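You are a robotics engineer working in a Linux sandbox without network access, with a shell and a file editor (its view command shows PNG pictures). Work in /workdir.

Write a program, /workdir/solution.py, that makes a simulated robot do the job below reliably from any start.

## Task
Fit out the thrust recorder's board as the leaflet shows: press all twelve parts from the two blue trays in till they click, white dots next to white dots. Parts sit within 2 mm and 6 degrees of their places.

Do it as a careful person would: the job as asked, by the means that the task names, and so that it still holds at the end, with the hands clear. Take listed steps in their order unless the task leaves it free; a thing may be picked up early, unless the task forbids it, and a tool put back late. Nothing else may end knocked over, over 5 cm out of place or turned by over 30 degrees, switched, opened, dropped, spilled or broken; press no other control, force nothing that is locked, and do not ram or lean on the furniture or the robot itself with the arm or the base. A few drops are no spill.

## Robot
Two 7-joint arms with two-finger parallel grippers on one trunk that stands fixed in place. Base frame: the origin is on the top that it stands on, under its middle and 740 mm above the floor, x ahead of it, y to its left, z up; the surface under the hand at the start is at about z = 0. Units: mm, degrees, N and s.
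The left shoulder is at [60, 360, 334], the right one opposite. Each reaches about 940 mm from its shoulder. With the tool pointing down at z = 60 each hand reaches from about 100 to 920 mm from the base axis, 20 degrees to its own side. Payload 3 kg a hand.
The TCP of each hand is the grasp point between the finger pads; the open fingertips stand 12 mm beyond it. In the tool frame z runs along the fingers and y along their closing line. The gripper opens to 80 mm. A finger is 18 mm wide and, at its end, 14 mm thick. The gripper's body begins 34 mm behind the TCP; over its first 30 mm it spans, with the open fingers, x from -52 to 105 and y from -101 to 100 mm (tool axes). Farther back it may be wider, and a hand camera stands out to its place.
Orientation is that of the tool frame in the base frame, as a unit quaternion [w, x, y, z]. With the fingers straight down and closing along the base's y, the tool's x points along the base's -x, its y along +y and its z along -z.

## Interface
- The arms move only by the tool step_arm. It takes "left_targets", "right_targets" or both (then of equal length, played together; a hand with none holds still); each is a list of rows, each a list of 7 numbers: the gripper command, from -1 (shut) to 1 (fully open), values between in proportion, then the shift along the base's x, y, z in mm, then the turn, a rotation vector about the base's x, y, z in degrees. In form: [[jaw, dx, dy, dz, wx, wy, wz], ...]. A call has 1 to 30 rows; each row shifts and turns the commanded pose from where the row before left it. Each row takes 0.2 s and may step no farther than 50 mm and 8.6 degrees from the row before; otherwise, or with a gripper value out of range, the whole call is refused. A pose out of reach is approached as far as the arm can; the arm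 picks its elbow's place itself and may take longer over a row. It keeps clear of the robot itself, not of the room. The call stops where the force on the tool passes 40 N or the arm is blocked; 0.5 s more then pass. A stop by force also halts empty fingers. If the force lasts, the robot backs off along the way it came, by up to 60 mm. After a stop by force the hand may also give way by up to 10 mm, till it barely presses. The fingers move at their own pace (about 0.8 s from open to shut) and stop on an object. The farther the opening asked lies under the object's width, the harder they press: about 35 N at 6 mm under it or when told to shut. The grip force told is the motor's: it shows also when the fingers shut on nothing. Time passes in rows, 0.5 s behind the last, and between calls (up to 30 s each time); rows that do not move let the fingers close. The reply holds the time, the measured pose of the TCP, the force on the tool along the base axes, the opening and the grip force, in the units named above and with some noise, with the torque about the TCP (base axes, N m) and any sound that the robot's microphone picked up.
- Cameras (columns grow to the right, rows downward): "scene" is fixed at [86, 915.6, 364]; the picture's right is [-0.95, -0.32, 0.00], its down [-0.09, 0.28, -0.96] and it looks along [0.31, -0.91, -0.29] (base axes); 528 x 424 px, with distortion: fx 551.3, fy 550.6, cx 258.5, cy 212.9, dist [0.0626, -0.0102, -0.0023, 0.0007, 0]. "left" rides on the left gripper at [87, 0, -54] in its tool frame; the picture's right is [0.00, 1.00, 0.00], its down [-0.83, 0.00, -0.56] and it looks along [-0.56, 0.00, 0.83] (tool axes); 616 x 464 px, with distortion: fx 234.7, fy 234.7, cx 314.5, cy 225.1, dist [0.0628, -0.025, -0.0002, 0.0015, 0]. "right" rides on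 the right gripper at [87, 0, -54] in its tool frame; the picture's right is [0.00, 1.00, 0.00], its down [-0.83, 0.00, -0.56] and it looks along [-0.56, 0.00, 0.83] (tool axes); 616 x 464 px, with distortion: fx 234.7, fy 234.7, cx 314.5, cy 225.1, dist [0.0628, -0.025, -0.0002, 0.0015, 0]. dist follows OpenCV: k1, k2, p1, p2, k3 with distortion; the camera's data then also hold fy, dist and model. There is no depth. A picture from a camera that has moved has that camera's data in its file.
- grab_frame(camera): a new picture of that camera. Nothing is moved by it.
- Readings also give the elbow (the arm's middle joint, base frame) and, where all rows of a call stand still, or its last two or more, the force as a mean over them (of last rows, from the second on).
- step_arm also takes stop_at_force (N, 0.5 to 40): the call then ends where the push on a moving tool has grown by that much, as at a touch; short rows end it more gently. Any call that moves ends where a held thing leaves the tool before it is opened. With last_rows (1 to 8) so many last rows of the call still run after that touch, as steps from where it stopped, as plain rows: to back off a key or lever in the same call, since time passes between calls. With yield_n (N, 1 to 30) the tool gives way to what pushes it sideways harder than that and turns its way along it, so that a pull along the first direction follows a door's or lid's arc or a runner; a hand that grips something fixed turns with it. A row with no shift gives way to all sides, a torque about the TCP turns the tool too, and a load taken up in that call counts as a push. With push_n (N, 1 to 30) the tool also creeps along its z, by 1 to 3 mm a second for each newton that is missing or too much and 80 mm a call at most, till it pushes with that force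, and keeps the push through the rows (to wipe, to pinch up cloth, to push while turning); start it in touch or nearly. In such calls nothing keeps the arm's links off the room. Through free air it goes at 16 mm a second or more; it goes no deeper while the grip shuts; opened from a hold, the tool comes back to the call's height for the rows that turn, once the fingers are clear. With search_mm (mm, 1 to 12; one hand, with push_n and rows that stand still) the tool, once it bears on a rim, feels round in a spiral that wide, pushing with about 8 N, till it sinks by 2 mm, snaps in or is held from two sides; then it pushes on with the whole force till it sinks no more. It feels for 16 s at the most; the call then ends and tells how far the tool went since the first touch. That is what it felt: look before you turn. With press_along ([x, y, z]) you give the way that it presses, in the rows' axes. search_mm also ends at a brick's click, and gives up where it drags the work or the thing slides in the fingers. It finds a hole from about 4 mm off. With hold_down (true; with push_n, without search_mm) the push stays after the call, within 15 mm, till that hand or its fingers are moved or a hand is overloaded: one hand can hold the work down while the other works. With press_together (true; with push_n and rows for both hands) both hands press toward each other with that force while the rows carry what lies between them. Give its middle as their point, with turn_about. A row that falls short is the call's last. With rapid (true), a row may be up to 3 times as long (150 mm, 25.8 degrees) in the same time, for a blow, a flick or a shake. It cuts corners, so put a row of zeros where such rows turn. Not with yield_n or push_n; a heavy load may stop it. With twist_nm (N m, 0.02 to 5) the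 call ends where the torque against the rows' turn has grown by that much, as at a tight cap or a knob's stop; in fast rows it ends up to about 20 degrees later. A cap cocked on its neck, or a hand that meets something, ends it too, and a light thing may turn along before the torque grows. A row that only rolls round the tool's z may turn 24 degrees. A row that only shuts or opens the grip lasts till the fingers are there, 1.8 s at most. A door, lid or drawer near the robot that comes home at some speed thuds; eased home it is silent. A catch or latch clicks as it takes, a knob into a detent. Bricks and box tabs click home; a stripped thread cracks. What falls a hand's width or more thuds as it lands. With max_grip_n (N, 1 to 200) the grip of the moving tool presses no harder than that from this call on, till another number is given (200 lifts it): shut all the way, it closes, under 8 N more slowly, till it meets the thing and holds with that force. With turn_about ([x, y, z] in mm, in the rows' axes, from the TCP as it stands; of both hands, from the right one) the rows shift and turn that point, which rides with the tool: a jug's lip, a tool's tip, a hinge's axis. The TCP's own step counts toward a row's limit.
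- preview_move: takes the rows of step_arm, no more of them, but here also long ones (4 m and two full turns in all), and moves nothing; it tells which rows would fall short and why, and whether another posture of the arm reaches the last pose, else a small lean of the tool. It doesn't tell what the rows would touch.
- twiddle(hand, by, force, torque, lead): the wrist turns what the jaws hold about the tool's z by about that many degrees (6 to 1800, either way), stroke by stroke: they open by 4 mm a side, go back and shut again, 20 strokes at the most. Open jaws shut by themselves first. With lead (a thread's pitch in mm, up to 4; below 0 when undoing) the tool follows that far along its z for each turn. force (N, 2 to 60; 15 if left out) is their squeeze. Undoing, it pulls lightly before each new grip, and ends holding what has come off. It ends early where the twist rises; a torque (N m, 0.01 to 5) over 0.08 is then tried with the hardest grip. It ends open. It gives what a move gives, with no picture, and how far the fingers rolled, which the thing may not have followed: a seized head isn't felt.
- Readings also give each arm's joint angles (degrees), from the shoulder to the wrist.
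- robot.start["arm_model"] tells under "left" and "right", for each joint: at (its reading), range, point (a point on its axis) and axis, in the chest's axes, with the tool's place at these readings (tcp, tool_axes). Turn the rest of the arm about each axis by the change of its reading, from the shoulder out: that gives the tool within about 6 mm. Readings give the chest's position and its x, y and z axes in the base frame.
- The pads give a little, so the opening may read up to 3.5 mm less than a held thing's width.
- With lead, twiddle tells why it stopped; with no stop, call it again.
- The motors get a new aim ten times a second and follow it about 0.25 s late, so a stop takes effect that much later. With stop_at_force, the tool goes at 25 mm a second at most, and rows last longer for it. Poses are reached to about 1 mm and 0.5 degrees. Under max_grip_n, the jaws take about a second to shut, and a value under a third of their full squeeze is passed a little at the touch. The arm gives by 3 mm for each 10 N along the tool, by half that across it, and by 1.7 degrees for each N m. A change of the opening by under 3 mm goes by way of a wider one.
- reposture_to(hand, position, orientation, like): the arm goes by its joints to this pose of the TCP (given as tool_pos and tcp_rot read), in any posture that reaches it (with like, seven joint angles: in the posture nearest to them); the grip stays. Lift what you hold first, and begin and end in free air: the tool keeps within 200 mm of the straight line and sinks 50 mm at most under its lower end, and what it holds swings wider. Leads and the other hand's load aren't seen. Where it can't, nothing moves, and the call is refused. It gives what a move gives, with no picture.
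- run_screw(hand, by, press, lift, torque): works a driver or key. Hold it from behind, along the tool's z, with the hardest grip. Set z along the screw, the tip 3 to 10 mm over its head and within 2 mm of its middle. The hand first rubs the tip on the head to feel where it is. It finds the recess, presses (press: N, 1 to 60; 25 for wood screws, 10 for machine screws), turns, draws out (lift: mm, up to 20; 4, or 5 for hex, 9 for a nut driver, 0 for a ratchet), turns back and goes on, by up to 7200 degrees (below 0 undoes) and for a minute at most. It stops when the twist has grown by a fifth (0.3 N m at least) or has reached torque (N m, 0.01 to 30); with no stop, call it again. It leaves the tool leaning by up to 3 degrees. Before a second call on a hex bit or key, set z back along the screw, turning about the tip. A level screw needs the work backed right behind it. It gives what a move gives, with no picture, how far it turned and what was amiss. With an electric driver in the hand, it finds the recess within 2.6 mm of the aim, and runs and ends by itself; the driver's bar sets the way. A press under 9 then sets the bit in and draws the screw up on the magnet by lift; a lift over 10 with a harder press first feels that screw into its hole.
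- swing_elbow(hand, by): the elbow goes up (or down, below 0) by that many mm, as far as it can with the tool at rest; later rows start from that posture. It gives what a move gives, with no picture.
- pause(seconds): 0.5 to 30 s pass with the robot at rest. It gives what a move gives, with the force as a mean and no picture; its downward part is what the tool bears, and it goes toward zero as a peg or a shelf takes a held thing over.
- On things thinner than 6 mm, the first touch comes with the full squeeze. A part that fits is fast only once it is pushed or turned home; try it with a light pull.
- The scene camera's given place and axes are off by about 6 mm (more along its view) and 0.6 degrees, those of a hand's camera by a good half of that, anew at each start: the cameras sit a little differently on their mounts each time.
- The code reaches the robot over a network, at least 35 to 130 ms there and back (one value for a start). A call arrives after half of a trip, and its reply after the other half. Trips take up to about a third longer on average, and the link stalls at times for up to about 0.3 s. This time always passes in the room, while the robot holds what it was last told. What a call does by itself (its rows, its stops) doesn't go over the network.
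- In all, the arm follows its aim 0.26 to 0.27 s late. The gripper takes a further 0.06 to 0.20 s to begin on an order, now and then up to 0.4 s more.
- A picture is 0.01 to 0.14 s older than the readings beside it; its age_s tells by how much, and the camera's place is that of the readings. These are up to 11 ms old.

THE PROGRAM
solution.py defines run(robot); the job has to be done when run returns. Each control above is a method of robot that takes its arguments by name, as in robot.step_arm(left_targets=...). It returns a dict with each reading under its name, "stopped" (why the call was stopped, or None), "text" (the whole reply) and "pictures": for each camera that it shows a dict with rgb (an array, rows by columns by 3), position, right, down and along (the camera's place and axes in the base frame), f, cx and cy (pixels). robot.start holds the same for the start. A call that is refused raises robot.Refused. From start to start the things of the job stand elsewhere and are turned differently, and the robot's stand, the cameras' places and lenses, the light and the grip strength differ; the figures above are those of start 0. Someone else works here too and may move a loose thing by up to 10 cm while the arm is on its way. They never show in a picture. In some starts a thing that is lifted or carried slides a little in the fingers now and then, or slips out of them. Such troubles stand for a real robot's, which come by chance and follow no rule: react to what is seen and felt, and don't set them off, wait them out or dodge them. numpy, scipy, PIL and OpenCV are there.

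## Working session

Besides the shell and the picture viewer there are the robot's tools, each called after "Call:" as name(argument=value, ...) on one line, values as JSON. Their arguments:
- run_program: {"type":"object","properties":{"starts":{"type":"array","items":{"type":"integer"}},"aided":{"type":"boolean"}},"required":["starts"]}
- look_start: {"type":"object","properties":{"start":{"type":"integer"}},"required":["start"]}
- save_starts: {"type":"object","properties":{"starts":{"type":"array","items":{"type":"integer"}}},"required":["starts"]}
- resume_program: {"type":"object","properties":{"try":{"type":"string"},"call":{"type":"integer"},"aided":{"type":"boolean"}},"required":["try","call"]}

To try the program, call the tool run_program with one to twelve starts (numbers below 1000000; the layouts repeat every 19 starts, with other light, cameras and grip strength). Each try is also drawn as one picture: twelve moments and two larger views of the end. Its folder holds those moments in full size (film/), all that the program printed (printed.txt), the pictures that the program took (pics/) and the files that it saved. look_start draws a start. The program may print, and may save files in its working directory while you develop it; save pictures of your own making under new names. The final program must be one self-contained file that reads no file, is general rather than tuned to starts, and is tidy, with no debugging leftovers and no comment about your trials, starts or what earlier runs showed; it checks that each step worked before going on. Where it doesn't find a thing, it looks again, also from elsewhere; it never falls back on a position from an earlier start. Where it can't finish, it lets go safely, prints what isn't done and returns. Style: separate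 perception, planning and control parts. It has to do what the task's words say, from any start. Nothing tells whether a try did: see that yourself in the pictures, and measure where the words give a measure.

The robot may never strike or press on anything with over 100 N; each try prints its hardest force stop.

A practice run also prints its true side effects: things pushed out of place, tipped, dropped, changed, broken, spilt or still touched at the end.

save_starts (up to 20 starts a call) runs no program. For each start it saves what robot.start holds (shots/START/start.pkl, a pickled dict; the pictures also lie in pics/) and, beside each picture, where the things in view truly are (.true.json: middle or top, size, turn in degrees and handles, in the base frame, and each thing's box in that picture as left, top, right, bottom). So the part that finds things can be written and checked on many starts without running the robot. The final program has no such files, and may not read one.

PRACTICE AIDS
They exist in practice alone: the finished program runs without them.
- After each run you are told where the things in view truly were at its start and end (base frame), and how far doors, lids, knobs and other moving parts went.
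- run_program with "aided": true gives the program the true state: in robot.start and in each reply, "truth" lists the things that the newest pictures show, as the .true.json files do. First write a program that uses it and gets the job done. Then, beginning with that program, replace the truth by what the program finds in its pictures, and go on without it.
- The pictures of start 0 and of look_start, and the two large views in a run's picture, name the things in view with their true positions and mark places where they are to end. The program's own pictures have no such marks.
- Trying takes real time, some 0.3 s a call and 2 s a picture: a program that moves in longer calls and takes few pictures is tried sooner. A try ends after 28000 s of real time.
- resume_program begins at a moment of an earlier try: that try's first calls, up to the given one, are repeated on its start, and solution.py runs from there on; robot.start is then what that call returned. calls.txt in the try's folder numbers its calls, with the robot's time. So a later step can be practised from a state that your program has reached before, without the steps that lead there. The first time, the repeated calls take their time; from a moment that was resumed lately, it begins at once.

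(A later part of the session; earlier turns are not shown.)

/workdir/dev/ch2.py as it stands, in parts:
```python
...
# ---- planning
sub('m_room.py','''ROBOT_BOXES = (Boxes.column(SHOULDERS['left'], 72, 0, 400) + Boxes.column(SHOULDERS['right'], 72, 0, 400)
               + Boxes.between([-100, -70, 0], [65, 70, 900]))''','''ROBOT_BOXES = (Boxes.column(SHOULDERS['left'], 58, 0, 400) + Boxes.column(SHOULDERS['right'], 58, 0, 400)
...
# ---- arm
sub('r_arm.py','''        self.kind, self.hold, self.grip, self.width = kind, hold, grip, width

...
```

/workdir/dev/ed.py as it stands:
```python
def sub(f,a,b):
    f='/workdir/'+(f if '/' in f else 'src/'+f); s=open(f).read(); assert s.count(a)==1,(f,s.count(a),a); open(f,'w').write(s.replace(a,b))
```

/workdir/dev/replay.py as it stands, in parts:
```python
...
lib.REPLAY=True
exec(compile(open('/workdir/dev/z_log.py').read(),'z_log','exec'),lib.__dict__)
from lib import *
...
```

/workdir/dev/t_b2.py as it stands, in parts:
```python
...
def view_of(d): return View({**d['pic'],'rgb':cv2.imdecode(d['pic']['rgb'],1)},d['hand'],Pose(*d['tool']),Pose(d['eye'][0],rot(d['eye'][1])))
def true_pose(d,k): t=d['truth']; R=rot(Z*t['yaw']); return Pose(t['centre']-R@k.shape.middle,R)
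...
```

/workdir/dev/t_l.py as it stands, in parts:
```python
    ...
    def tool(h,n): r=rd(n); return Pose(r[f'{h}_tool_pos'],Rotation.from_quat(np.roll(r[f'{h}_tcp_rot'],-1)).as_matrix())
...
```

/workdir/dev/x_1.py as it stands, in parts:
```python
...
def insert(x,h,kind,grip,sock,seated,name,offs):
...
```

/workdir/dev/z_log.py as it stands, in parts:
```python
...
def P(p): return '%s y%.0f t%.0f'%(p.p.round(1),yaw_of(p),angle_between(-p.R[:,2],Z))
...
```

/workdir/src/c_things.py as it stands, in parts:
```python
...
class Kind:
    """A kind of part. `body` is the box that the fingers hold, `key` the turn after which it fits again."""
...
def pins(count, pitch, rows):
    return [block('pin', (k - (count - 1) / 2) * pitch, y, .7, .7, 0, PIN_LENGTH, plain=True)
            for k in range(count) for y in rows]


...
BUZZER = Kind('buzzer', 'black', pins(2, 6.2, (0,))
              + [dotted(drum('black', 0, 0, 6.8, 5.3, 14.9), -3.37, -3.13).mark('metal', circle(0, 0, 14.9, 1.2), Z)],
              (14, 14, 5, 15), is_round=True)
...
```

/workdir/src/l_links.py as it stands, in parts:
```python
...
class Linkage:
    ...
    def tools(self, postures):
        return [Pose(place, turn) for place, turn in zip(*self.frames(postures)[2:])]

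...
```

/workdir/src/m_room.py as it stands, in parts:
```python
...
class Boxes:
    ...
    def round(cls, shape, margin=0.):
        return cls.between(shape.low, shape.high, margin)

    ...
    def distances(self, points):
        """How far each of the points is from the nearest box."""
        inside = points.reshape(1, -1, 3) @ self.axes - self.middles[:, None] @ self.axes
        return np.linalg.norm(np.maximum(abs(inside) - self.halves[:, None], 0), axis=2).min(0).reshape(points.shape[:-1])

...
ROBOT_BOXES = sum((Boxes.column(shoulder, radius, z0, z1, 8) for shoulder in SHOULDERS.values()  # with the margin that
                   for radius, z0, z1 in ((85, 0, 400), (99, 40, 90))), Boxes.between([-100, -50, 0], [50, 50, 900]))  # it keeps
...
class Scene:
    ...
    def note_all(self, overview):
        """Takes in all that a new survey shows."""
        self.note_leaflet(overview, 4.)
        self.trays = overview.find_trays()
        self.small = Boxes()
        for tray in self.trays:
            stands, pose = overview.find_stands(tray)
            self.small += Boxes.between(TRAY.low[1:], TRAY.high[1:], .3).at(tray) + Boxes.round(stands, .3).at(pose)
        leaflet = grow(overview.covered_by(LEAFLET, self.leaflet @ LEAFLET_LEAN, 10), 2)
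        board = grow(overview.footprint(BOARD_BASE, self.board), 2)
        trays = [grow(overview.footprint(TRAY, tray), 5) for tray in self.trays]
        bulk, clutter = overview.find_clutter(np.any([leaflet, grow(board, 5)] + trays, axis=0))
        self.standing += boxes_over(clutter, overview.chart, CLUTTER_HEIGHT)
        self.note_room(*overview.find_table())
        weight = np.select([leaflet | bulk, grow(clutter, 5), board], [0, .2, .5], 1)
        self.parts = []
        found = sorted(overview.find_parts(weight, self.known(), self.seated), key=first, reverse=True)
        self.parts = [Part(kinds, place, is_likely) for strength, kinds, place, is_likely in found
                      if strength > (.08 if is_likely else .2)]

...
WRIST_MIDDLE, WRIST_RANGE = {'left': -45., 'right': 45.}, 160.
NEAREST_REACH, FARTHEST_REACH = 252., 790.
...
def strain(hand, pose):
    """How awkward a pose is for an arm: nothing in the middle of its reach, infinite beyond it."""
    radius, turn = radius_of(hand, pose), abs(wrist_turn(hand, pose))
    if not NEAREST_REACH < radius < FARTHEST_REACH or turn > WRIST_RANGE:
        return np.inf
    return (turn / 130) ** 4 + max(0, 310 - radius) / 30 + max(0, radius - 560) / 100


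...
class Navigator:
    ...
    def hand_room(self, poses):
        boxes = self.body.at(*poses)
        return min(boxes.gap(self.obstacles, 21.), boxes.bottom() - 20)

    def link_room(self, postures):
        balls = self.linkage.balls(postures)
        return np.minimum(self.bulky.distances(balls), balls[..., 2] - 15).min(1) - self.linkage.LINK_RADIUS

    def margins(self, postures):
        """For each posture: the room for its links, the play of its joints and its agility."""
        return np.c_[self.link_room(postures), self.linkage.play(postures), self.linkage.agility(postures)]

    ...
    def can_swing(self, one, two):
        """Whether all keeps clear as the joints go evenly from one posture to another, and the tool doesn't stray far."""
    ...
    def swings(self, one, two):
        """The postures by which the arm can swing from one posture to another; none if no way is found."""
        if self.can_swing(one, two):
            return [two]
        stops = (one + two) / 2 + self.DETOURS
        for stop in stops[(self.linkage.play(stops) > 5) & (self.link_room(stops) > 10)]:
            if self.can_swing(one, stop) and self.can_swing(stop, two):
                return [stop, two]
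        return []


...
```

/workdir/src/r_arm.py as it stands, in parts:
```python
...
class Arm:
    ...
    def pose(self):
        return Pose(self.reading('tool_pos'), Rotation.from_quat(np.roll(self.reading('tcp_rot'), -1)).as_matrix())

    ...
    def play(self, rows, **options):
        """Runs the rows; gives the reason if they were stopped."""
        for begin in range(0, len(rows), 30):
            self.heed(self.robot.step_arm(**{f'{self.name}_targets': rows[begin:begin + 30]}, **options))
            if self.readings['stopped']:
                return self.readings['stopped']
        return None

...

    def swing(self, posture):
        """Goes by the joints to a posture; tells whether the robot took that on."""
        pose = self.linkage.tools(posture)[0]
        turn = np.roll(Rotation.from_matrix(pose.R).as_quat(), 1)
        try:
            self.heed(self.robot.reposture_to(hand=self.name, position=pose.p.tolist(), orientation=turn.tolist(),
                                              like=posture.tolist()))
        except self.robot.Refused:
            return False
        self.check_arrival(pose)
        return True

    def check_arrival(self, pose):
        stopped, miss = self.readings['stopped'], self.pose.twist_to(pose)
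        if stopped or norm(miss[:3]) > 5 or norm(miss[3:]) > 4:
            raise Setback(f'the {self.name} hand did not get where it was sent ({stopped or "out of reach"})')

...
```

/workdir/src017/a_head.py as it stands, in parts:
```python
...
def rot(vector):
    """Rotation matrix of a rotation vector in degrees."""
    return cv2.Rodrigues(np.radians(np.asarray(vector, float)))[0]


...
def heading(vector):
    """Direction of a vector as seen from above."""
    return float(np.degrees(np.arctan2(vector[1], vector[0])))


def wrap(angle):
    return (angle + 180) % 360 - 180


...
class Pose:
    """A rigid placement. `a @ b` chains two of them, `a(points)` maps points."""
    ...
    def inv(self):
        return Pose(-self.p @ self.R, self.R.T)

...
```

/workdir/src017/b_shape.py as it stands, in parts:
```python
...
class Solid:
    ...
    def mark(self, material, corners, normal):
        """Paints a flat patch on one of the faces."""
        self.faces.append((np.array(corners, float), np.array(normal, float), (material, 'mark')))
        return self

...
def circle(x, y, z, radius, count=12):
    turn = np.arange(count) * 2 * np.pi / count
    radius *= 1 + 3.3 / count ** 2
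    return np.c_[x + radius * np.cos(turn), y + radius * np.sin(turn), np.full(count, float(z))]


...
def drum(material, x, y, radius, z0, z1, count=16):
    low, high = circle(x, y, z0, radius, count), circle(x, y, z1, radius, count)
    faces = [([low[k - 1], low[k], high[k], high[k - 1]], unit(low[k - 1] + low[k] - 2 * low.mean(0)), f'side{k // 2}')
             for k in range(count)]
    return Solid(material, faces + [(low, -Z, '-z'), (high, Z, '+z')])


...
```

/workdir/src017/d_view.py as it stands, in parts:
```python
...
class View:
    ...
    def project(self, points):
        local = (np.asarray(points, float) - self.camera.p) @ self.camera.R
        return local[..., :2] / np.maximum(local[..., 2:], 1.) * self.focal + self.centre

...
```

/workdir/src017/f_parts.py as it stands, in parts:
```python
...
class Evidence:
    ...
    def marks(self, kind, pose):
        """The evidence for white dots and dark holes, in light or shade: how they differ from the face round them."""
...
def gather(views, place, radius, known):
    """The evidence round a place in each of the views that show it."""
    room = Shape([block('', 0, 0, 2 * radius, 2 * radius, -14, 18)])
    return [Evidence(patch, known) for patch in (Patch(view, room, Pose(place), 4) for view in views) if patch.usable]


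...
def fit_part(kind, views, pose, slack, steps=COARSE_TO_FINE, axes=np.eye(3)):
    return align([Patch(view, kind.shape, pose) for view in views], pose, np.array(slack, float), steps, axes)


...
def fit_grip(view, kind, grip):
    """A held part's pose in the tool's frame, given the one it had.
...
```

```bash
cd /workdir; cp -r src src019; cd dev; cat ed.py; cat > /tmp/e1.py <<'EOF'
import sys; sys.path.insert(0,'/workdir/dev')
from ed import sub
sub('m_room.py','''        for stop in stops[(self.linkage.play(stops) > 5) & (self.link_room(stops) > 10)]:
            if self.can_swing(one, stop) and self.can_swing(stop, two):
''','''        for stop in stops[(self.margins(stops) > [10, 5, .05]).all(1)]:
            if self.hand_room(self.linkage.tools(stop)) > 20 and self.can_swing(one, stop) and self.can_swing(stop, two):
''')
sub('m_room.py','''                      if strength > (.08 if is_likely else .2)]''','''                      if strength > (.08 if is_likely else .2) and ROBOT_BOXES.distances(place) > 14]''')
sub('m_room.py','''    if not NEAREST_REACH < radius < FARTHEST_REACH or turn > WRIST_RANGE:''','''    if not NEAREST_REACH < radius < FARTHEST_REACH or turn > WRIST_RANGE or pose.p[0] < 30:''')
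sub('r_arm.py','''    def swing(self, posture):
        """Goes by the joints to a posture; tells whether the robot took that on."""''','''    def swing(self, posture, may_split=True):
        """Goes by the joints to a posture, in two halves if the robot won't at once; tells whether it got there."""''')
sub('r_arm.py','''        except self.robot.Refused:
            return False
        self.check_arrival(pose)''','''        except self.robot.Refused:
            halves = (self.posture + posture) / 2, posture
            return may_split and abs(posture - self.posture).max() > 60 and all(self.swing(half, False) for half in halves)
        self.check_arrival(pose)''')
EOF
python3 /tmp/e1.py; for s in 57 58 59 60 62 64 65 66 68 70 74 75; do echo "--- $s"; /workdir/dev/lg.sh $s 150 | awk '/===== BUZZER/{f=1} /===== DISPLAY/{f=0} f' | grep -E "recognise .v buzz|refit|fit_grip|fit_offered|pick |press|stop|SETB|put_down" | cut -c1-130; done
```

```text
def sub(f,a,b):
    f='/workdir/'+(f if '/' in f else 'src/'+f); s=open(f).read(); assert s.count(a)==1,(f,s.count(a),a); open(f,'w').write(s.replace(a,b))
--- 57
 558 recognise 1v buzzer [492. 24.7 11.6] y58 up[-0. 0. 1.] low4.1 s4.7 m0.18 TRUE d[-0. -0.3 3.6] dyaw -1 tilt 0 
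 561 recognise 2v buzzer [491.7 24.7 7.8] y59 up[-0. -0. 1.] low0.3 s3.7 m0.20 TRUE d[-0.3 -0.3 -0.2] dyaw -0 tilt 0 
 568 pick right [491.7 24.7 18.8] y-1 t0 in part [0. 0. 18.5] open 22 cost 0.0
 569 refit 3v [-0. 0.1 -0.1 1.2] s3.0 TRUE d[-0.3 -0.2 -0.3] dyaw 1 tilt 0 
 582 fit_grip [-1.1 0.1 0. 0.1 0.1 -0.8] marks [301, -155] TRUE d[-0.9 -0.3 0.3] dyaw 2 tilt 0 
 593 press True h-0.1 [313. 13.2 38.1] y-155 t0 7.4/-0 6.1/0 5.2/0 4.3/0 2.8/0 1.6/0 0.9/1 0.2/2 -0.1/8 -0.1/2 side [-0.7 0.1] F [
 596 refit 1v [-0.1 0.3 0. 2.6] s0.8 TRUE d[0.3 0.1 0.4] dyaw 4 tilt 0 
--- 58
 783 recognise 1v buzzer [462.8 286.3 12.3] y15 up[0.3 -0.9 0. ] low5.5 s5.8 m0.10 TRUE d[0.8 -0.7 1.3] dyaw -179 tilt 90 
 789 recognise 2v buzzer [462.8 286.2 10.8] y-166 up[0.2 1. 0. ] low4.0 s5.4 m0.08 TRUE d[0.8 -0.8 -0.2] dyaw 0 tilt 90 (4s)
 793 refit 3v [0. -0. -0. -0.] s5.2 TRUE d[0.8 -0.8 -0. ] dyaw 0 tilt 90 
 796 stop row 4 (left hand): TOUCH
 874 recognise 1v buzzer [451.9 276.7 12.1] y-167 up[0.6 0.8 0. ] low5.2 s5.3 m0.07 TRUE d[-0.1 -0.3 1.1] dyaw 178 tilt 90 
 880 recognise 2v buzzer [451.6 276.6 10.8] y14 up[-1. -0.2 0. ] low4.0 s4.8 m0.04 TRUE d[-0.4 -0.4 -0.2] dyaw -1 tilt 90 
 883 refit 3v [0. 0. -0.1 0.5] s5.1 TRUE d[-0.4 -0.4 -0.1] dyaw -1 tilt 90 
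 887 stop row 4 (left hand): TOUCH
 962 recognise 1v buzzer [438.7 272.7 12.5] y15 up[0.3 -0.9 -0. ] low5.6 s5.8 m0.09 TRUE d[-0.3 -0.3 1.5] dyaw -0 tilt 90 
 968 recognise 2v buzzer [438.9 272.7 10.6] y15 up[0.5 -0.9 -0. ] low3.8 s4.8 m0.07 TRUE d[-0.1 -0.3 -0.4] dyaw -0 tilt 90 
 978 pick right [440.8 265.5 18. ] y-255 t0 in part [3.5 -6.1 0. ] open 22 cost 0.0
 979 refit 1v [-0.2 0.7 0. 0.1] s5.1 TRUE d[-0.3 0.4 0. ] dyaw 0 tilt 90 
 994 fit_grip [-2.2 -0.1 0. 0.1 0.3 0.1] marks [0, 0] TRUE d[-1.8 0. 0.8] dyaw 4 tilt 46 
1004 fit_offered [-0.2 -1.5 -0.3 -1. -1.5 -1.6] facing 1 dot 791 TRUE d[-0.2 0.5 0.3] dyaw 2 tilt 46 
1022 fit_grip [0. -0.1 0. -0. -0. -1.1] marks [359, -179] TRUE d[-0. -0.4 -0.8] dyaw 4 tilt 1 
1037 press True h0.5 [330.1 -124.7 43.2] y-65 t0 6.3/-0 5.1/0 4.5/0 4.2/2 1.6/1 1.5/2 1.4/2 0.6/3 0.5/8 0.5/1 side [-0.1 0.1] F [1
1040 refit 1v [-0.4 -0. 0. 2.8] s0.6 TRUE d[-0.7 -0.1 0.4] dyaw 7 tilt 0 
--- 59
1131 recognise 1v buzzer [455.9 7.7 10.3] y-149 up[-0. 0. 1.] low2.9 s5.5 m0.16 TRUE d[-0.1 -0.3 2.3] dyaw 0 tilt 0 
1134 recognise 2v buzzer [456. 7.8 8.1] y-149 up[-0. 0. 1.] low0.6 s4.2 m0.12 TRUE d[-0. -0.2 0.1] dyaw 0 tilt 0 
1139 pick right [456. 7.8 19. ] y31 t0 in part [0. 0. 18.5] open 22 cost 0.0
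1140 refit 3v [-0.1 0.1 -0.1 -0.1] s4.2 TRUE d[-0.1 -0.1 -0.1] dyaw 0 tilt 0 
1156 fit_grip [-0.1 0.3 0. -0.1 0.2 1.1] marks [275, -144] TRUE d[-0.7 -0.3 -0.9] dyaw -1 tilt 2 
1169 press True h0.2 [310.6 13.7 38.3] y-270 t1 6.1/0 5.0/0 3.9/0 2.8/-0 1.8/1 1.3/1 0.3/3 0.2/6 0.2/2 side [-0.1 0.2] F [3. 3.] 
1172 refit 1v [-0.5 -0.1 -0. -0.6] s0.9 TRUE d[-0.1 -0. 0.4] dyaw -2 tilt 0 
--- 60
 828 recognise 1v buzzer [412. 234.9 16.7] y136 up[-0. -0. 1.] low9.3 s4.2 m0.18 TRUE d[0. -0.1 4.7] dyaw 0 tilt 0 
 831 recognise 2v buzzer [412.2 234.8 11.3] y136 up[0. -0. 1.] low3.8 s3.6 m0.19 TRUE d[0.2 -0.2 -0.7] dyaw 0 tilt 0 
 837 pick left [409.2 234.7 22.7] y1 t0 in part [2.1 2.1 18.5] open 22 cost 0.8
 838 refit 3v [-0.1 0.2 -0.1 0.6] s3.9 TRUE d[0.2 -0. -0.5] dyaw 1 tilt 0 
 852 fit_grip [-0.5 -0. 0. -0. 0.1 0.6] marks [10, 162] TRUE d[-0.7 -0.1 -0. ] dyaw 29 tilt 0 
 868 press False h4.2 [297.5 -74.3 38.8] y-218 t0 6.5/-1 5.1/0 4.6/4 4.4/4 4.3/6 4.2/12 4.2/12 4.2/15 4.2/16 4.2/20 4.4/5 side [1.
 873 fit_grip [-0. -0.1 0. -0. 0.1 0.4] marks [20, 40] TRUE d[-1. 0.4 -0.5] dyaw 29 tilt 0 
 885 press False h3.5 [297.3 -74.3 38.9] y-218 t0 6.6/-0 5.2/-0 4.5/1 4.3/2 4.2/5 4.1/8 4.0/11 3.9/15 3.9/19 3.5/22 3.9/8 side [2.
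 887 !!! SETBACK in seat the buzzer does not go in as it is held
 893 fit_grip [-0.7 -0. 0. 0. -0. 0.4] marks [-59, -42] TRUE d[-1.7 -0.2 0.1] dyaw 29 tilt 2 
 895 stop row 8 (left hand): TOUCH
 897 put_down [210. -66. 7.] 
 940 recognise 1v buzzer [212.7 -61.1 22.1] y158 up[-0. 0. -1.] low14.7 s5.7 m0.02 TRUE d[-0.3 1.9 16.1] dyaw 177 tilt 37 
 943 recognise 2v buzzer [213.2 -59.4 10.9] y163 up[-0. -0.6 -0.8] low0.9 s5.1 m0.07 TRUE d[0.2 3.6 4.9] dyaw -178 tilt 37 
 946 pick right [214.7 -53.5 19.3] y73 t36 in part [0. 0. -3.] open 22 cost 0.0
 947 refit 3v [0.1 0.1 0.1 -0.3] s5.0 TRUE d[0.3 3.7 4.9] dyaw -178 tilt 37 
 968 fit_grip [-1.9 0.3 0. 0. 0.4 -1.9] marks [0, 0] TRUE d[-1.9 0.7 -5.1] dyaw -179 tilt 87 
 978 fit_offered [-0.5 -0.7 -1.4 -3.6 -1.9 -4.2] facing -70 dot 6 TRUE d[-0.7 -4.9 -0. ] dyaw 177 tilt 87 
 978 !!! SETBACK in hand_over the buzzer does not show its dot to the left hand
 983 !!! SETBACK in swing the right hand did not get where it was sent (out of reach)
 988 fit_grip [1.9 -0.3 0. 0. 0. -0.1] marks [0, 0] TRUE d[-0.5 -0.2 -5. ] dyaw -169 tilt 3 
 990 stop row 5 (right hand): TOUCH
 992 put_down [212. -68. 13.] 
1050 recognise 1v buzzer [205.4 -59.7 7.2] y-140 up[0.8 0.6 0. ] low0.3 s5.9 m0.09 TRUE d[0.4 0.3 0.2] dyaw 180 tilt 90 
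1056 recognise 2v buzzer [205.3 -60.1 7.3] y40 up[-0. -1. -0.] low0.5 s5.4 m0.05 TRUE d[0.3 -0.1 0.3] dyaw 0 tilt 90 (4s)
1063 pick right [210.1 -65.8 14.5] y-230 t0 in part [-0. -7. 0.] open 22 cost 0.0
1064 refit 3v [-0.1 0.2 0.1 -0.4] s4.9 TRUE d[0.3 0.1 0.6] dyaw -0 tilt 90 
1079 fit_grip [-1.1 -0. 0. -0. 0.1 -0.3] marks [0, 0] TRUE d[-0.6 -0.1 -0.7] dyaw 1 tilt 45 
1088 fit_offered [-0.2 1.3 0. -0.3 1. 0.2] facing 1 dot 734 TRUE d[-0. 2.3 0.9] dyaw 2 tilt 45 
1106 fit_grip [2. -0.2 0. 0. 0.2 0.1] marks [236, -55] TRUE d[2.3 -0.1 -2.3] dyaw 3 tilt 1 
1128 press False h-1.9 [290.9 -72. 41.9] y-175 t0 6.5/1 6.2/3 3.8/0 1.7/1 1.6/3 1.5/6 1.5/8 1.5/7 1.5/9 1.3/14 0.4/14 -0.8/12 -1.6
1133 fit_grip [6.5 -0. 0. 0. -0.1 -0.2] marks [-245, -224] TRUE d[9.4 -0. 0.1] dyaw 8 tilt 3 
1136 fit_grip [0. -0.2 -0. 0.1 -0.2 -0.1] marks [-250, -268] TRUE d[9.5 -1. 0.3] dyaw 7 tilt 4 
1155 press False h-2.8 [282.7 -72.7 41.6] y-175 t0 7.9/-1 7.0/-0 5.7/1 4.1/1 2.7/-0 1.8/-0 0.7/-0 -1.3/0 -2.2/1 -2.4/3 -2.5/6 -2.7
1160 fit_grip [0. -0.2 -0. 0.1 -0.1 -0.5] marks [-255, -252] TRUE d[9.7 -0.5 -0.3] dyaw 8 tilt 4 
1181 stop row 3 (left hand): the force on the tool passed its limit at 40 N (the readings are from after the stop)
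1182 press False h-3.9 [285.8 -72.8 41.5] y-175 t1 6.8/-1 5.6/-1 4.3/0 2.6/-0 1.2/-0 0.3/-0 -0.3/1 -0.8/4 -0.9/7 -1.0/10 -1.7/13 -
1184 !!! SETBACK in seat the buzzer does not go in as it is held
1187 fit_grip [-0.5 0.2 0. 0.1 0.2 -0. ] marks [-255, -224] TRUE d[7.8 -0.3 1.9] dyaw 9 tilt 25 
1189 stop row 8 (left hand): TOUCH
1191 put_down [211. -87. 5.] 
1235 recognise 1v buzzer [204.5 -94.1 12.7] y-34 up[0. -0. 1.] low5.3 s5.9 m0.00 TRUE d[-1.5 -1.1 6.7] dyaw 15 tilt 37 
1239 recognise 2v buzzer [205.6 -92.6 4.7] y-38 up[0.2 0.3 0.9] low-2.9 s5.5 m0.11 TRUE d[-0.4 0.4 -1.3] dyaw 11 tilt 37 
1249 pick left [201.9 -94.5 17.4] y-157 t22 in part [0. 0. 18.5] open 22 cost 0.0
1250 refit 1v [0.2 -0.1 -0. 1.6] s3.6 TRUE d[-0.1 0.3 1.1] dyaw 12 tilt 37 
1257 stop row 1 (left hand): the force on the tool passed its limit at 40 N (the readings are from after the stop)
1266 fit_grip [1. -0.4 0. 0.1 0.3 -0. ] marks [-145, 48] TRUE d[-2. -0.1 -2.6] dyaw 18 tilt 17 
1285 press False h1.1 [292.4 -71.4 40.2] y-204 t0 6.5/0 6.5/2 6.3/5 3.9/1 3.4/3 3.1/6 3.0/9 2.9/11 2.5/12 2.3/14 1.8/15 1.5/17 1.1
1290 fit_grip [1.6 0.2 0. 0. 0.2 0.5] marks [-18, 182] TRUE d[0.9 -0.5 -1.4] dyaw 18 tilt 6 
1304 press True h1.2 [290.7 -71.9 40.3] y-203 t0 6.8/-0 5.5/0 4.8/0 3.9/3 2.3/2 1.5/3 1.2/7 1.2/9 1.2/4 side [0.5 -0.8] F [-3. -3.
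1307 refit 1v [-0.4 0.5 0. -11.5] s0.4 TRUE d[-0.3 0.8 0.3] dyaw 6 tilt 0 
1313 refit 1v [-0.3 -0.1 0. -8.9] s1.4 TRUE d[-0.3 0.4 0.4] dyaw 8 tilt 0 
1319 refit 1v [0.3 -0.3 -0. -11.6] s1.5 TRUE d[0. -0. 0.1] dyaw 6 tilt 0 
1340 press False h0.1 [293.6 -71.8 46.6] y-84 t0 7.2/1 6.4/0 4.8/0 3.5/0 2.2/0 1.2/0 0.4/2 0.4/7 0.4/8 0.4/12 0.3/17 0.3/16 0.1/20
--- 62
 981 recognise 1v buzzer [425.9 60.3 13.4] y-65 up[0. -0. 1.] low6.0 s6.1 m0.17 TRUE d[-0.1 0.3 1.4] dyaw 1 tilt 0 
 984 recognise 2v buzzer [425.9 60.3 11.3] y-66 up[0. 0. 1.] low3.9 s5.3 m0.11 TRUE d[-0.1 0.3 -0.7] dyaw 0 tilt 0 
 987 pick right [425.9 60.3 22.7] y-246 t0 in part [0. 0. 18.5] open 22 cost 0.0
 988 refit 3v [0.1 -0.1 -0.2 -0.5] s5.6 TRUE d[-0. 0.3 -0.5] dyaw -0 tilt 0 
1003 fit_grip [-0.7 -0.2 0. -0.1 0.2 0.9] marks [149, -84] TRUE d[-0.7 -0.4 -0. ] dyaw -1 tilt 1 
1015 press True h-0.1 [330.1 -167.4 38.5] y-252 t0 6.2/-1 5.3/-0 4.5/-1 3.1/0 2.1/0 0.9/1 -0.1/5 -0.1/7 -0.1/4 side [-0.4 0.1] F [
1018 refit 1v [-0.5 -0.1 0. -0.9] s0.3 TRUE d[-0.4 0.2 0.4] dyaw -2 tilt 0 
--- 64
 612 recognise 1v buzzer [246.2 81.9 13.5] y-142 up[0. 0. 1.] low6.0 s4.7 m0.10 TRUE d[0.2 -0.1 5.5] dyaw 1 tilt 0 
 615 recognise 2v buzzer [246. 82.4 7.7] y-142 up[-0. -0. 1.] low0.3 s4.8 m0.10 TRUE d[0. 0.4 -0.3] dyaw 1 tilt 0 
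 618 pick right [246. 82.4 18.7] y38 t0 in part [0. 0. 18.5] open 22 cost 0.0
 619 refit 3v [0. -0. 0.1 -0.4] s4.9 TRUE d[0. 0.4 -0.2] dyaw 1 tilt 0 
 631 fit_grip [0.4 0.3 0. -0. 0.2 0.5] marks [182, 149] TRUE d[0.3 0.3 -0. ] dyaw 0 tilt 1 
 645 press True h0.3 [305. -55.7 38.1] y-260 t0 7.1/-0 6.0/0 4.8/0 3.4/-0 2.6/0 1.4/1 0.3/1 0.3/3 0.3/3 side [0. 0.1] F [0. 0.] 
 648 refit 1v [-0. 0.3 0. -0.4] s1.0 TRUE d[-0.2 0.4 0.3] dyaw 0 tilt 0 
--- 65
 664 recognise 1v buzzer [245.2 112. 13.5] y44 up[-0. 0. 1.] low6.1 s5.3 m0.20 TRUE d[0.2 0. 1.5] dyaw 1 tilt 0 
 667 recognise 2v buzzer [245.1 112.2 12. ] y43 up[0. -0. 1.] low4.5 s2.7 m0.16 TRUE d[0.1 0.2 -0. ] dyaw -0 tilt 0 
 674 pick right [245.1 112.2 22.7] y-242 t0 in part [0. 0. 18.5] open 22 cost 0.0
 675 refit 3v [-0. -0.1 -0. -1.4] s3.9 TRUE d[0.1 0.1 -0.4] dyaw -1 tilt 0 
 690 fit_grip [-0.2 -0.1 0. -0. 0.2 0.5] marks [420, -26] TRUE d[-0.5 0.6 0.3] dyaw -2 tilt 0 
 701 press True h0.1 [317.6 -63.4 37.9] y-19 t0 7.0/-1 5.8/-0 3.8/1 2.8/-1 1.5/-0 1.0/1 0.1/3 0.1/5 0.1/0 side [-0.1 -0.4] F [-3. 
 704 refit 1v [-0.6 -0.5 -0. -2.1] s0.4 TRUE d[-0.1 -0.3 0.1] dyaw -4 tilt 0 
--- 66
1032 !!! SETBACK in find the right hand finds no way aside
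1032 !!! SETBACK in make_safe the right hand finds no way aside
1032 !!! SETBACK in make_safe the right hand finds no way aside
1032 !!! SETBACK in make_safe the right hand finds no way aside
1032 !!! SETBACK in make_safe the right hand finds no way aside
1032 !!! SETBACK in make_safe the right hand finds no way aside
1032 !!! SETBACK in make_safe the right hand finds no way aside
1032 !!! SETBACK in fit giving up on BUZZER
1032 !!! SETBACK in make_safe the right hand finds no way aside
1032 !!! SETBACK in make_safe the right hand finds no way aside
1032 !!! SETBACK in make_safe the right hand finds no way aside
--- 68
 657 recognise 1v buzzer [331.5 512. 13.3] y153 up[0. -0. 1.] low5.9 s4.5 m0.17 TRUE d[0.5 -0. 5.3] dyaw -1 tilt 0 
 663 recognise 2v buzzer [331.4 511.6 7.6] y155 up[0. 0. 1.] low0.2 s4.7 m0.12 TRUE d[0.4 -0.4 -0.4] dyaw 1 tilt 0 
 670 pick left [331.8 506.8 20.5] y-265 t12 in part [-2.4 4.2 20.1] open 22 cost 1.8
 671 refit 3v [-0. -0.1 0. 0.6] s5.3 TRUE d[0.3 -0.4 -0.1] dyaw 2 tilt 0 
 682 stop ft hand): the force on the tool passed its limit at 43 N (the readings are from after the stop)
 682 !!! SETBACK in swing the left hand did not get where it was sent (stopped (left hand): the force on the tool passed its limit
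 686 stop ft hand): the force on the tool passed its limit at 40 N (the readings are from after the stop)
 686 !!! SETBACK in swing the left hand did not get where it was sent (stopped (left hand): the force on the tool passed its limit
 690 stop ft hand): the force on the tool passed its limit at 40 N (the readings are from after the stop)
 690 !!! SETBACK in swing the left hand did not get where it was sent (stopped (left hand): the force on the tool passed its limit
 694 stop ft hand): the force on the tool passed its limit at 40 N (the readings are from after the stop)
 694 !!! SETBACK in swing the left hand did not get where it was sent (stopped (left hand): the force on the tool passed its limit
 701 fit_grip [-7.9 -0.1 -0. 0.1 -0.2 -0.3] marks [101, -92] TRUE d[-7.1 -0.1 4.6] dyaw 1 tilt 12 
 703 stop row 8 (left hand): TOUCH
 705 put_down [368. 40. 5.] 
 748 recognise 1v buzzer [374.3 49.7 13.5] y-100 up[0. 0. 1.] low6.1 s6.1 m0.03 TRUE d[2.3 0.7 7.5] dyaw -51 tilt 37 
 752 recognise 2v buzzer [373.2 49.9 4.9] y-108 up[0. 0. 1.] low-2.5 s4.5 m0.00 TRUE d[1.2 0.9 -1.1] dyaw -59 tilt 37 (4s)
 758 recognise 3v buzzer [372.1 49.8 4.9] y-120 up[0.4 -0.1 0.9] low-3.3 s4.9 m0.00 TRUE d[0.1 0.8 -1.1] dyaw -71 tilt 37 (6s)
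 761 pick right [375.9 53. 17.2] y42 t26 in part [0. 0. 18.5] open 22 cost 0.0
 762 refit 4v [0.1 -0.4 -0.9 0.2] s4.9 TRUE d[0.2 0.5 0.4] dyaw -71 tilt 37 
 777 fit_grip [-0. 0.3 0. -0. 0.2 -0.8] marks [-150, 25] TRUE d[-0.3 0.9 -0.4] dyaw -71 tilt 10 
 796 press False h-2.4 [218.5 119.6 38. ] y71 t1 7.4/0 6.1/1 5.0/-0 4.5/3 4.4/5 4.2/7 3.9/9 3.0/10 2.7/12 1.8/12 1.7/15 1.3/17 0.8
 801 fit_grip [-8.1 0.8 -0. -0. 0.1 -1.2] marks [-22, 180] TRUE d[-9.6 1.1 4.6] dyaw -64 tilt 32 
 804 fit_grip [0.4 -0. 0. 0. 0.1 -1.3] marks [-93, 95] TRUE d[-8.9 0.7 4.8] dyaw -63 tilt 32 
 828 press False h-7.5 [216.6 112.1 37.8] y69 t1 6.1/-0 5.2/0 3.7/-1 2.7/-0 1.2/0 -0.9/0 -1.7/1 -2.1/2 -2.2/3 -2.4/4 -2.5/8 -2.6/1
 830 !!! SETBACK in seat the buzzer does not go in as it is held
 836 fit_grip [-4.5 -0.3 0. -0.1 0.4 -0.4] marks [7, 6] TRUE d[-14.2 0.6 8.7] dyaw -61 tilt 20 
 838 stop row 8 (right hand): TOUCH
 840 put_down [371. 51. 2.] 
 892 recognise 2v buzzer [373.2 46. 7.4] y-30 up[0.6 -0.8 -0. ] low0.5 s4.7 m0.06 TRUE d[0.2 0. 0.4] dyaw 0 tilt 90 
 901 pick right [369.5 39.6 14.4] y60 t0 in part [4.5 -5.4 0. ] open 22 cost 0.0
 902 refit 1v [0. -0.5 -0. 0.4] s4.7 TRUE d[0.2 -0.4 0.3] dyaw 0 tilt 90 
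 916 fit_grip [-3.2 0. 0. -0. 0.2 1.3] marks [0, 0] TRUE d[-2.4 -0.4 0.6] dyaw -22 tilt 45 
 926 fit_offered [-0.4 1.3 0.6 -1. 8.3 3.1] facing 18 dot 534 TRUE d[0.4 2.5 1.8] dyaw -17 tilt 45 
 944 fit_grip [3.2 0. 0. 0.1 0. -1.7] marks [310, -98] TRUE d[3. 0.3 -3.4] dyaw -8 tilt 2 
 947 fit_grip [0.1 0.1 0. 0. 0. -1.9] marks [327, -63] TRUE d[2.8 0. -3.7] dyaw -6 tilt 2 
 957 press True h1.9 [215.5 119.8 42.8] y-165 t0 7.1/1 6.7/5 6.8/5 4.2/1 3.2/0 1.9/-0 1.9/4 1.9/-0 side [2.7 -0.1] F [6. 4.] 
 960 refit 1v [-0.4 0.4 0. 8.9] s0.7 TRUE d[-0.4 -0. 0.7] dyaw 2 tilt 0 
 967 refit 1v [-0.3 0.3 0. 5.4] s1.1 TRUE d[-0.6 0. 0.6] dyaw -2 tilt 0 
--- 70
 570 recognise 1v buzzer [235.9 111.8 15.5] y99 up[-0. -0. 1.] low8.0 s5.3 m0.18 TRUE d[-0.1 -0.2 3.5] dyaw 0 tilt 0 
 573 recognise 2v buzzer [235.8 112. 12.2] y99 up[0. -0. 1.] low4.7 s3.3 m0.19 TRUE d[-0.2 0. 0.2] dyaw 0 tilt 0 (4s)
 580 pick right [237.5 114.4 23. ] y-126 t0 in part [2.1 -2.1 18.5] open 22 cost 0.8
 581 refit 3v [0. 0.2 -0.2 -0.3] s4.3 TRUE d[-0.2 0.2 -0.2] dyaw 0 tilt 0 
 596 fit_grip [-0.8 -0.3 0. 0. 0.1 1.5] marks [252, -178] TRUE d[-1.1 -0.3 -0.4] dyaw -1 tilt 0 
 610 press True h0.1 [277.1 -42.8 38.3] y48 t0 6.6/0 5.7/-0 4.2/-1 3.2/-1 1.9/0 1.0/-0 0.1/1 0.1/6 0.1/-1 side [-0.5 -0.6] F [2. -
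 613 refit 1v [0.1 -0.4 0. -3.7] s0.4 TRUE d[0. -0.4 0.3] dyaw -4 tilt 0 
--- 74
 690 recognise 1v buzzer [262.5 181. 17.1] y13 up[0. -0. 1.] low9.6 s5.7 m0.14 TRUE d[-0.5 -0. 5.1] dyaw 2 tilt 0 
 693 recognise 2v buzzer [262.3 181.2 11.1] y10 up[0. 0. 1.] low3.6 s5.0 m0.11 TRUE d[-0.7 0.2 -0.9] dyaw -1 tilt 0 
 696 pick right [262.3 181.2 22.7] y-140 t0 in part [0. 0. 18.5] open 22 cost 0.0
 697 refit 3v [0.1 -0.1 -0.1 -0.2] s4.9 TRUE d[-0.6 0.1 -0.5] dyaw -1 tilt 0 
 712 fit_grip [-0.8 -0.1 0. -0. 0.1 0.3] marks [194, -32] TRUE d[-1.2 -0.3 0.2] dyaw -1 tilt 0 
 725 press True h0.1 [280.4 -37.7 37.6] y51 t0 6.5/1 5.4/1 3.7/1 2.6/0 1.5/1 0.1/-0 0.1/3 -0.0/4 side [-0.9 0.1] F [0. -1.] 
 728 refit 1v [-0. 0.3 0. -0.9] s1.0 TRUE d[0. 0.3 0.2] dyaw -2 tilt 0 
--- 75
 699 recognise 1v buzzer [125.7 506.4 10.4] y107 up[0. 0. 1.] low3.0 s5.7 m0.18 TRUE d[-0.3 0.4 2.4] dyaw 1 tilt 0 
 702 recognise 2v buzzer [125.8 506.6 7.8] y106 up[0. -0. 1.] low0.3 s5.0 m0.12 TRUE d[-0.2 0.6 -0.2] dyaw -0 tilt 0 
 705 pick left [130.3 511.2 21.6] y46 t45 in part [3.2 -5.5 21.3] open 22 cost 3.8
 706 refit 3v [0. 0. 0.1 0.2] s6.1 TRUE d[-0.2 0.6 -0.2] dyaw 0 tilt 0 
 718 fit_grip [-0.5 0.1 -0. -0. -0.1 -0.1] marks [607, -276] TRUE d[-0.1 0.3 -0.8] dyaw 0 tilt 0 
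 720 stop row 7 (left hand): TOUCH
 722 put_down [210. 87. 8.] 
 725 recognise 1v buzzer [209.6 87.5 9.1] y30 up[0. -0. 1.] low1.7 s6.1 m0.15 TRUE d[-0.4 -0.5 1.1] dyaw 1 tilt 0 
 728 recognise 2v buzzer [209.6 87.6 7.9] y31 up[-0. 0. 1.] low0.5 s4.7 m0.11 TRUE d[-0.4 -0.4 -0.1] dyaw 2 tilt 0 
 731 pick left [209.6 87.6 18.8] y-14 t0 in part [0. 0. 18.5] open 22 cost 0.0
 732 refit 3v [0. -0.1 0.1 0.1] s4.8 TRUE d[-0.4 -0.5 -0.1] dyaw 2 tilt 0 
 745 fit_grip [0.1 -0. 0. 0.1 0.1 -0.7] marks [322, -212] TRUE d[0.1 -0.2 -0.1] dyaw 3 tilt 0 
 754 press True h0.4 [322.9 250.7 37.6] y-152 t0 6.1/-1 4.3/0 2.5/-0 1.5/2 0.4/-0 0.4/5 0.5/4 side [-0.2 0.1] F [4. -1.] 
 757 refit 1v [-0.5 0.1 0. 1. ] s1.5 TRUE d[-0.3 -0. 0.3] dyaw 3 tilt 0 
```

```bash
cd /workdir/dev; cat held.py t_b2.py
```

```text
"""collects in-hand views with the truth: held.pkl"""
from replay import *
import re
def pose(r,h): return Pose(r[h+'_tool_pos'],Rotation.from_quat(np.roll(r[h+'_tcp_rot'],-1)).as_matrix())
out=[]
for run in sorted(glob.glob(f'/workdir/runs/{sys.argv[1]}_*')):
    R=records(run); L=open(run+'/log.txt').read().split('\n'); M={}; label=None
    def state(n):
        k=n
        while not(isinstance(R[k][2],dict) and 'left_tool_pos' in R[k][2] and R[k][0] in('step_arm','reposture_to')): k-=1
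        return R[k][2]
    for l in L:
        w=l.split()
        if len(w)<2: continue
        if w[1]=='calibrate':
            a=[np.array(x.split(),float) for x in re.findall(r'\[([^\]]*)\]',l)]; n=int(w[0])
            while R[n][0]!='grab_frame': n-=1
            M[R[n][1]['camera']]=(a[0],a[1])
        if w[1]=='=====': label=w[2]
        if w[1]=='fit_grip':
            n=int(w[0]); h=R[n][1]['camera']; s=state(n); p=pose(s,h); r=R[n][2]
            T=[t for t in r['truth'] if norm(np.subtract(t['centre'],p.p))<25]
            if T: out.append(dict(run=run[-2:],n=n,label=label,hand=h,tool=(p.p,p.R),eye=M[h],pic=r['pictures'][h],truth=min(T,key=lambda t:norm(np.subtract(t['centre'],p.p))),width=s[h+'_gripper_width'],line=l))
pickle.dump(out,open(f'held{sys.argv[1]}.pkl','wb')); print(len(out))
from lib import *
H=[d for d in pickle.load(open('held019.pkl','rb')) if 'buzzer' in d['truth']['name'] and d['truth']['tilt']<12]
def view_of(d): return View({**d['pic'],'rgb':cv2.imdecode(d['pic']['rgb'],1)},d['hand'],Pose(*d['tool']),Pose(d['eye'][0],rot(d['eye'][1])))
def true_pose(d,k): t=d['truth']; R=rot(Z*t['yaw']); return Pose(t['centre']-R@k.shape.middle,R)
if __name__=='__main__':
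    tiles=[]
    for d in H:
        v=view_of(d); u=v.project(d['truth']['centre']).round().astype(int); c=(v.rgb[u[1]-34:u[1]+26,u[0]-30:u[0]+30]*255).clip(0,255).astype(np.uint8)
        c=cv2.resize(c,None,fx=3,fy=3,interpolation=cv2.INTER_CUBIC); cv2.putText(c,f"{d['run']} {d['n']}",(2,12),0,.4,(255,255,0)); tiles.append(c)
    while len(tiles)%7: tiles.append(0*tiles[0])
    cv2.imwrite('v.png',np.vstack([np.hstack(tiles[i:i+7]) for i in range(0,len(tiles),7)])[...,::-1]); print(len(H),H[0]['truth'])
```

```bash
cd /workdir/dev; export OMP_NUM_THREADS=1; cat > t_b3.py <<'EOF'
from t_b2 import *
tiles=[]
H=[d for d in H if d['truth']['tilt']<5]
for d in H:
    v=view_of(d); P=true_pose(d,BUZZER); u=v.project(P([0,0,12])).round().astype(int); c=v.rgb[u[1]-24:u[1]+28,u[0]-26:u[0]+26]
    c=(np.clip(c/.55,0,1)**.8*255).astype(np.uint8); k=4
    c=cv2.resize(c,None,fx=k,fy=k,interpolation=cv2.INTER_CUBIC)
    dd=v.tool.R.T@(P.R@[-3.37,-3.13,0])
    cv2.putText(c,f"{d['run']} {d['n']} dot{heading(dd):.0f}",(2,12),0,.45,(255,255,0))
    for p in ([-3.37,-3.13,14.9],[0,0,14.9]):
        q=(v.project(P(p))-u+[26,24]+.5)*k-.5; cv2.circle(c,tuple(q.round().astype(int)),1,(255,0,0),-1)
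    tiles.append(c)
while len(tiles)%6: tiles.append(0*tiles[0])
cv2.imwrite('v.png',np.vstack([np.hstack(tiles[i:i+6]) for i in range(0,len(tiles),6)])[...,::-1]); print(len(H),H[0]['truth'])
EOF
python3 t_b3.py
```

```text
20 {'name': 'black buzzer', 'centre': [312.0, 12.0, 53.0], 'size': [14.0, 14.0, 15.0], 'yaw': -95.0, 'tilt': 0, 'foot_top_z': [45.0, 60.0]}
```

View /workdir/dev/v.png

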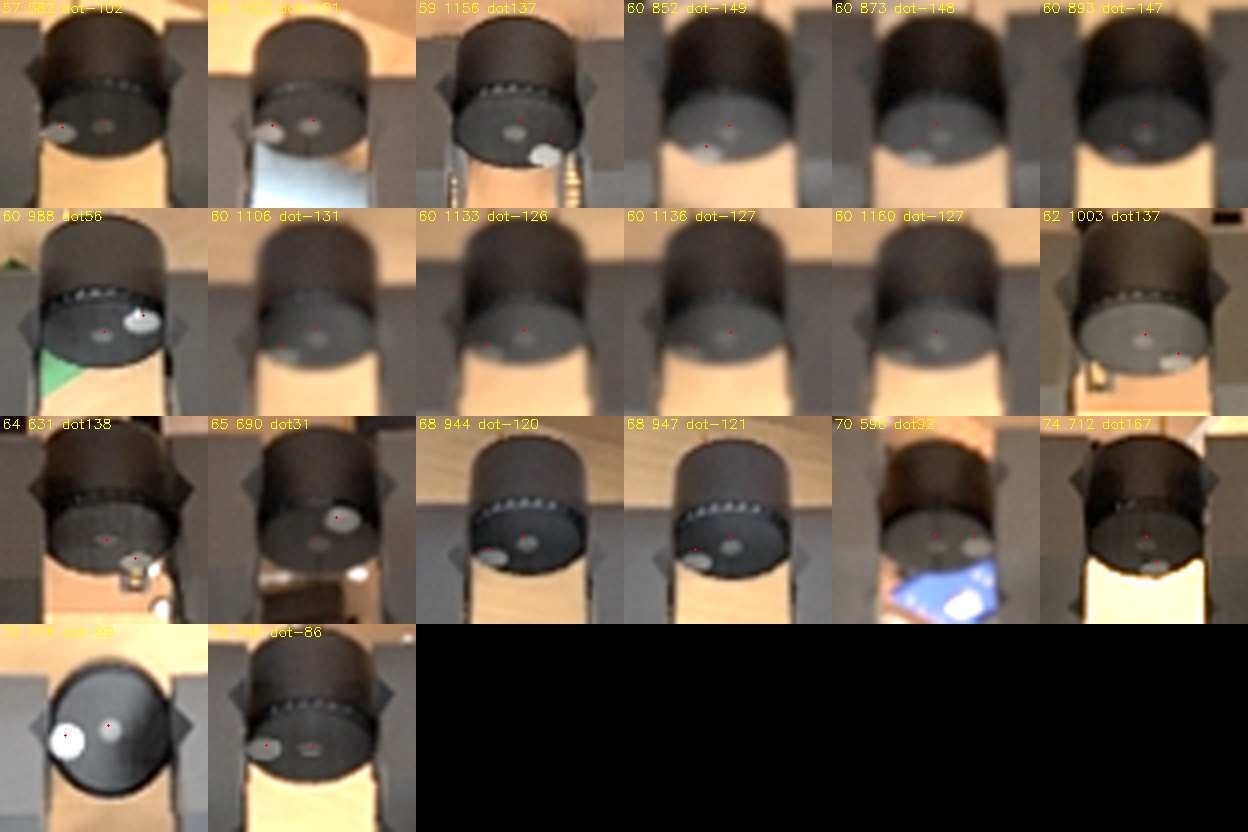

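```bash
cd /workdir/dev; export OMP_NUM_THREADS=1; cat > t_b4.py <<'EOF'
from t_b2 import *
H=[d for d in H if d['truth']['tilt']<5]
rng=np.random.default_rng(1)
K=BUZZER
for d in H:
    v=view_of(d); P=true_pose(d,K); dd=heading(v.tool.R.T@(P.R@[-3.37,-3.13,0])); out=[]
    for roll in (0,12,-12,30):
        g=v.tool.inv()@P@Pose(R=rot(Z*roll)); g.p[1]=0 if abs(g.R[2,2])>.95 else g.p[1]
        pose=v.tool@fit_grip(v,K,g)
        clues=gather([v],pose(K.shape.middle),K.radius+3,())
        rs=np.arange(-40,41,4); m=[clues[0].marks(K,pose@Pose(R=rot(Z*r))) for r in rs]
        p1=pose@Pose(R=rot(Z*rs[np.argmax(m)]))
        p2=fit_part(K,[v],p1,[.5,.5,.05,.1,.1,15],(0.,)*6,v.tool.R)
        e=lambda p:wrap(heading(p.R[:,0])-d['truth']['yaw'])
        out.append('%4.0f %4.0f %5.1f (%3.0f)'%(e(pose),e(p1),e(p2),max(m)))
    print(d['run'],'%4d'%d['n'],'dot %4.0f'%dd,' | '.join(out))
EOF
python3 t_b4.py
```

```text
57  582 dot -102    1    5   7.5 (365) |   11    7   7.7 (363) |  -12   12   7.5 (350) |   29   13   7.7 (343)
58 1022 dot -101    1    5  10.0 (339) |   12   12  10.5 (347) |  -11    5   9.9 (339) |   28   12  11.2 (369)
59 1156 dot  137   -1   -9  -5.5 (313) |   10  -10  -5.5 (305) |  -11  -11  -5.5 (344) |   30  -10  -5.6 (300)
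60  852 dot -149    0    4   3.4 (237) |   11    3   3.1 (244) |  -11    5   3.6 (237) |   29    9   4.3 (228)
60  873 dot -148    0    0   2.6 (178) |   11   11   5.3 (186) |  -11    1   2.6 (169) |   30    2   2.6 (176)
60  893 dot -147    0    0   3.5 (171) |   12   -0   3.4 (184) |  -12    4   5.1 (175) |   30    2   4.1 (175)
60  988 dot   56   -0   -8  -8.6 (377) |   11   -9  -8.6 (382) |  -12   -8  -9.1 (382) |   29  -11  -9.9 (394)
60 1106 dot -131    0    4   4.8 (182) |   12    0   2.0 (145) |  -12    8  11.1 (177) |   30   10  12.1 (160)
60 1133 dot -126    0   12  13.5 ( 65) |   12    8   4.1 ( 52) |  -12   12  13.3 ( 57) |   30    2  -0.1 ( 64)
60 1136 dot -127    0    8   6.7 ( 51) |   12    8   6.8 ( 41) |  -12    8   6.6 ( 63) |   30   -2  -5.0 ( 52)
60 1160 dot -127    0    4   2.1 (-16) |   12    0  -0.7 (-28) |  -12    4   1.6 (-21) |   30   10   5.5 ( -9)
62 1003 dot  137   -1   -5  -6.9 (132) |   11  -13 -10.8 (153) |  -12   -4  -6.8 (149) |   30   -2  -6.6 (143)
64  631 dot  138   -1   -9 -11.7 (246) |   11   -9 -12.1 (282) |  -12   -8 -12.1 (277) |   30  -10 -12.0 (262)
65  690 dot   31   -1   -1  -6.2 (420) |   11   -5  -8.4 (424) |  -12   -4  -7.7 (409) |   30    2  -5.7 (415)
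68  944 dot -120    1    5   7.3 (273) |   12    8   7.5 (279) |  -11    5   7.4 (273) |   30    6   7.2 (269)
68  947 dot -121    1    9   7.2 (261) |   12    8   7.4 (252) |  -12    8   7.3 (261) |   29    9   7.4 (261)
70  596 dot   92   -2  -10 -10.9 (260) |   10  -10 -11.1 (257) |  -12   -8 -11.0 (245) |   30  -10 -11.0 (237)
74  712 dot  167   -0   -4  -6.6 (213) |   12   -0  -4.2 (195) |  -12   -4  -5.9 (213) |   30   -2  -5.5 (195)
75  718 dot  -99   -0   -0  -0.2 (596) |   10   -2  -0.4 (592) |  -10   -2  -1.7 (604) |   29   -3  -1.2 (590)
75  745 dot  -86    1    9   7.1 (359) |   11    7   7.4 (355) |  -11    9   7.3 (361) |   29    9   7.4 (364)
```

```bash
cd /workdir/dev; export OMP_NUM_THREADS=1; cat > t_b5.py <<'EOF'
from t_b2 import *
H=[d for d in H if d['truth']['tilt']<5 and not(d['run']=='60' and d['n']>1120)]
V=[view_of(d) for d in H]
def kind(zd,zc,top,r=4.6,ang=-137.1,rd=1.75):
    x,y=r*np.cos(np.radians(ang)),r*np.sin(np.radians(ang))
    return Kind('buzzer', 'black', pins(2, 6.2, (0,))+[drum('black', 0, 0, 6.8, 5.3, top).mark('dot',circle(x,y,zd,rd),Z).mark('metal', circle(0, 0, zc, 1.2), Z)],(14, 14, 5, 15), is_round=True)
print(' '*26,' '.join('%5.0f'%heading(v.tool.R.T@(true_pose(d,BUZZER).R@[-3.37,-3.13,0])) for d,v in zip(H,V)))
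for a in [(14.9,14.9,14.9),(15.2,15.,14.9),(15.3,15.,14.9),(15.4,15.,14.9),(15.3,15.3,14.9),(15.4,15.2,15.),(15.3,15.,14.9,4.95,-135),(15.3,15.,14.9,4.8,-136)]:
    K=kind(*a); E=[]
    for d,v in zip(H,V):
        P=true_pose(d,BUZZER); g=v.tool.inv()@P; g.p[1]=0 if abs(g.R[2,2])>.95 else g.p[1]
        pose=v.tool@fit_grip(v,K,g)
        p2=fit_part(K,[v],pose,[.5,.5,.05,.1,.1,15],(0.,)*6,v.tool.R)
        E.append(wrap(heading(p2.R[:,0])-d['truth']['yaw']))
    print('%-26s'%(str(a).replace(' ',''))[:26],' '.join('%5.1f'%e for e in E),'rms %.1f'%np.sqrt(np.mean(np.square(E))))
EOF
python3 t_b5.py
```

```text
                            -102  -101   137  -149  -148  -147    56  -131   137   138    31  -120  -121    92   167   -99   -86
(14.9,14.9,14.9)             7.2   9.7  -5.2   3.3   2.5   3.6  -5.4   2.0  -6.5  -7.4  -6.2   7.3   6.4 -10.7  -4.5  -0.2   6.3 rms 6.1
(15.2,15.0,14.9)             2.0   5.6  -3.7   1.5   1.1   2.6   0.3   1.6  -4.2  -5.8  -2.6   5.5   5.7  -8.1  -3.9  -0.7   3.5 rms 4.0
(15.3,15.0,14.9)             0.1   4.1  -3.6   0.9   0.5   2.2   1.1   1.1  -3.3  -5.0  -1.6   4.7   4.9  -6.9  -2.0  -0.8   2.4 rms 3.3
(15.4,15.0,14.9)            -2.2   2.6  -3.6   0.3   0.4   1.8   2.7   0.6  -2.3  -4.1  -0.3   4.1   4.3  -6.1  -0.9  -1.0   1.3 rms 2.8
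(15.3,15.3,14.9)             0.5   3.9  -3.6   1.1   0.5   2.0   0.8   1.3  -3.2  -5.5  -1.7   4.7   4.7  -6.8  -2.2  -0.9   2.5 rms 3.3
(15.4,15.2,15.0)            -2.1   3.0  -3.9   0.7   1.1   3.6   1.5   0.8  -2.7  -5.5   0.1   4.2   4.3  -6.1  -2.7  -0.9   2.1 rms 3.2
(15.3,15.0,14.9,4.95,-135)  -0.7   3.9  -6.3  -0.2  -0.0   1.3  -4.0   0.0  -5.0  -6.6  -4.8   4.1   4.2  -8.8  -3.6  -3.4   2.4 rms 4.2
(15.3,15.0,14.9,4.8,-136)    0.5   3.9  -4.9   0.2   0.5   2.0  -1.6   0.8  -4.3  -6.3  -3.5   4.4   4.6  -7.7  -2.5  -2.3   2.1 rms 3.7
```

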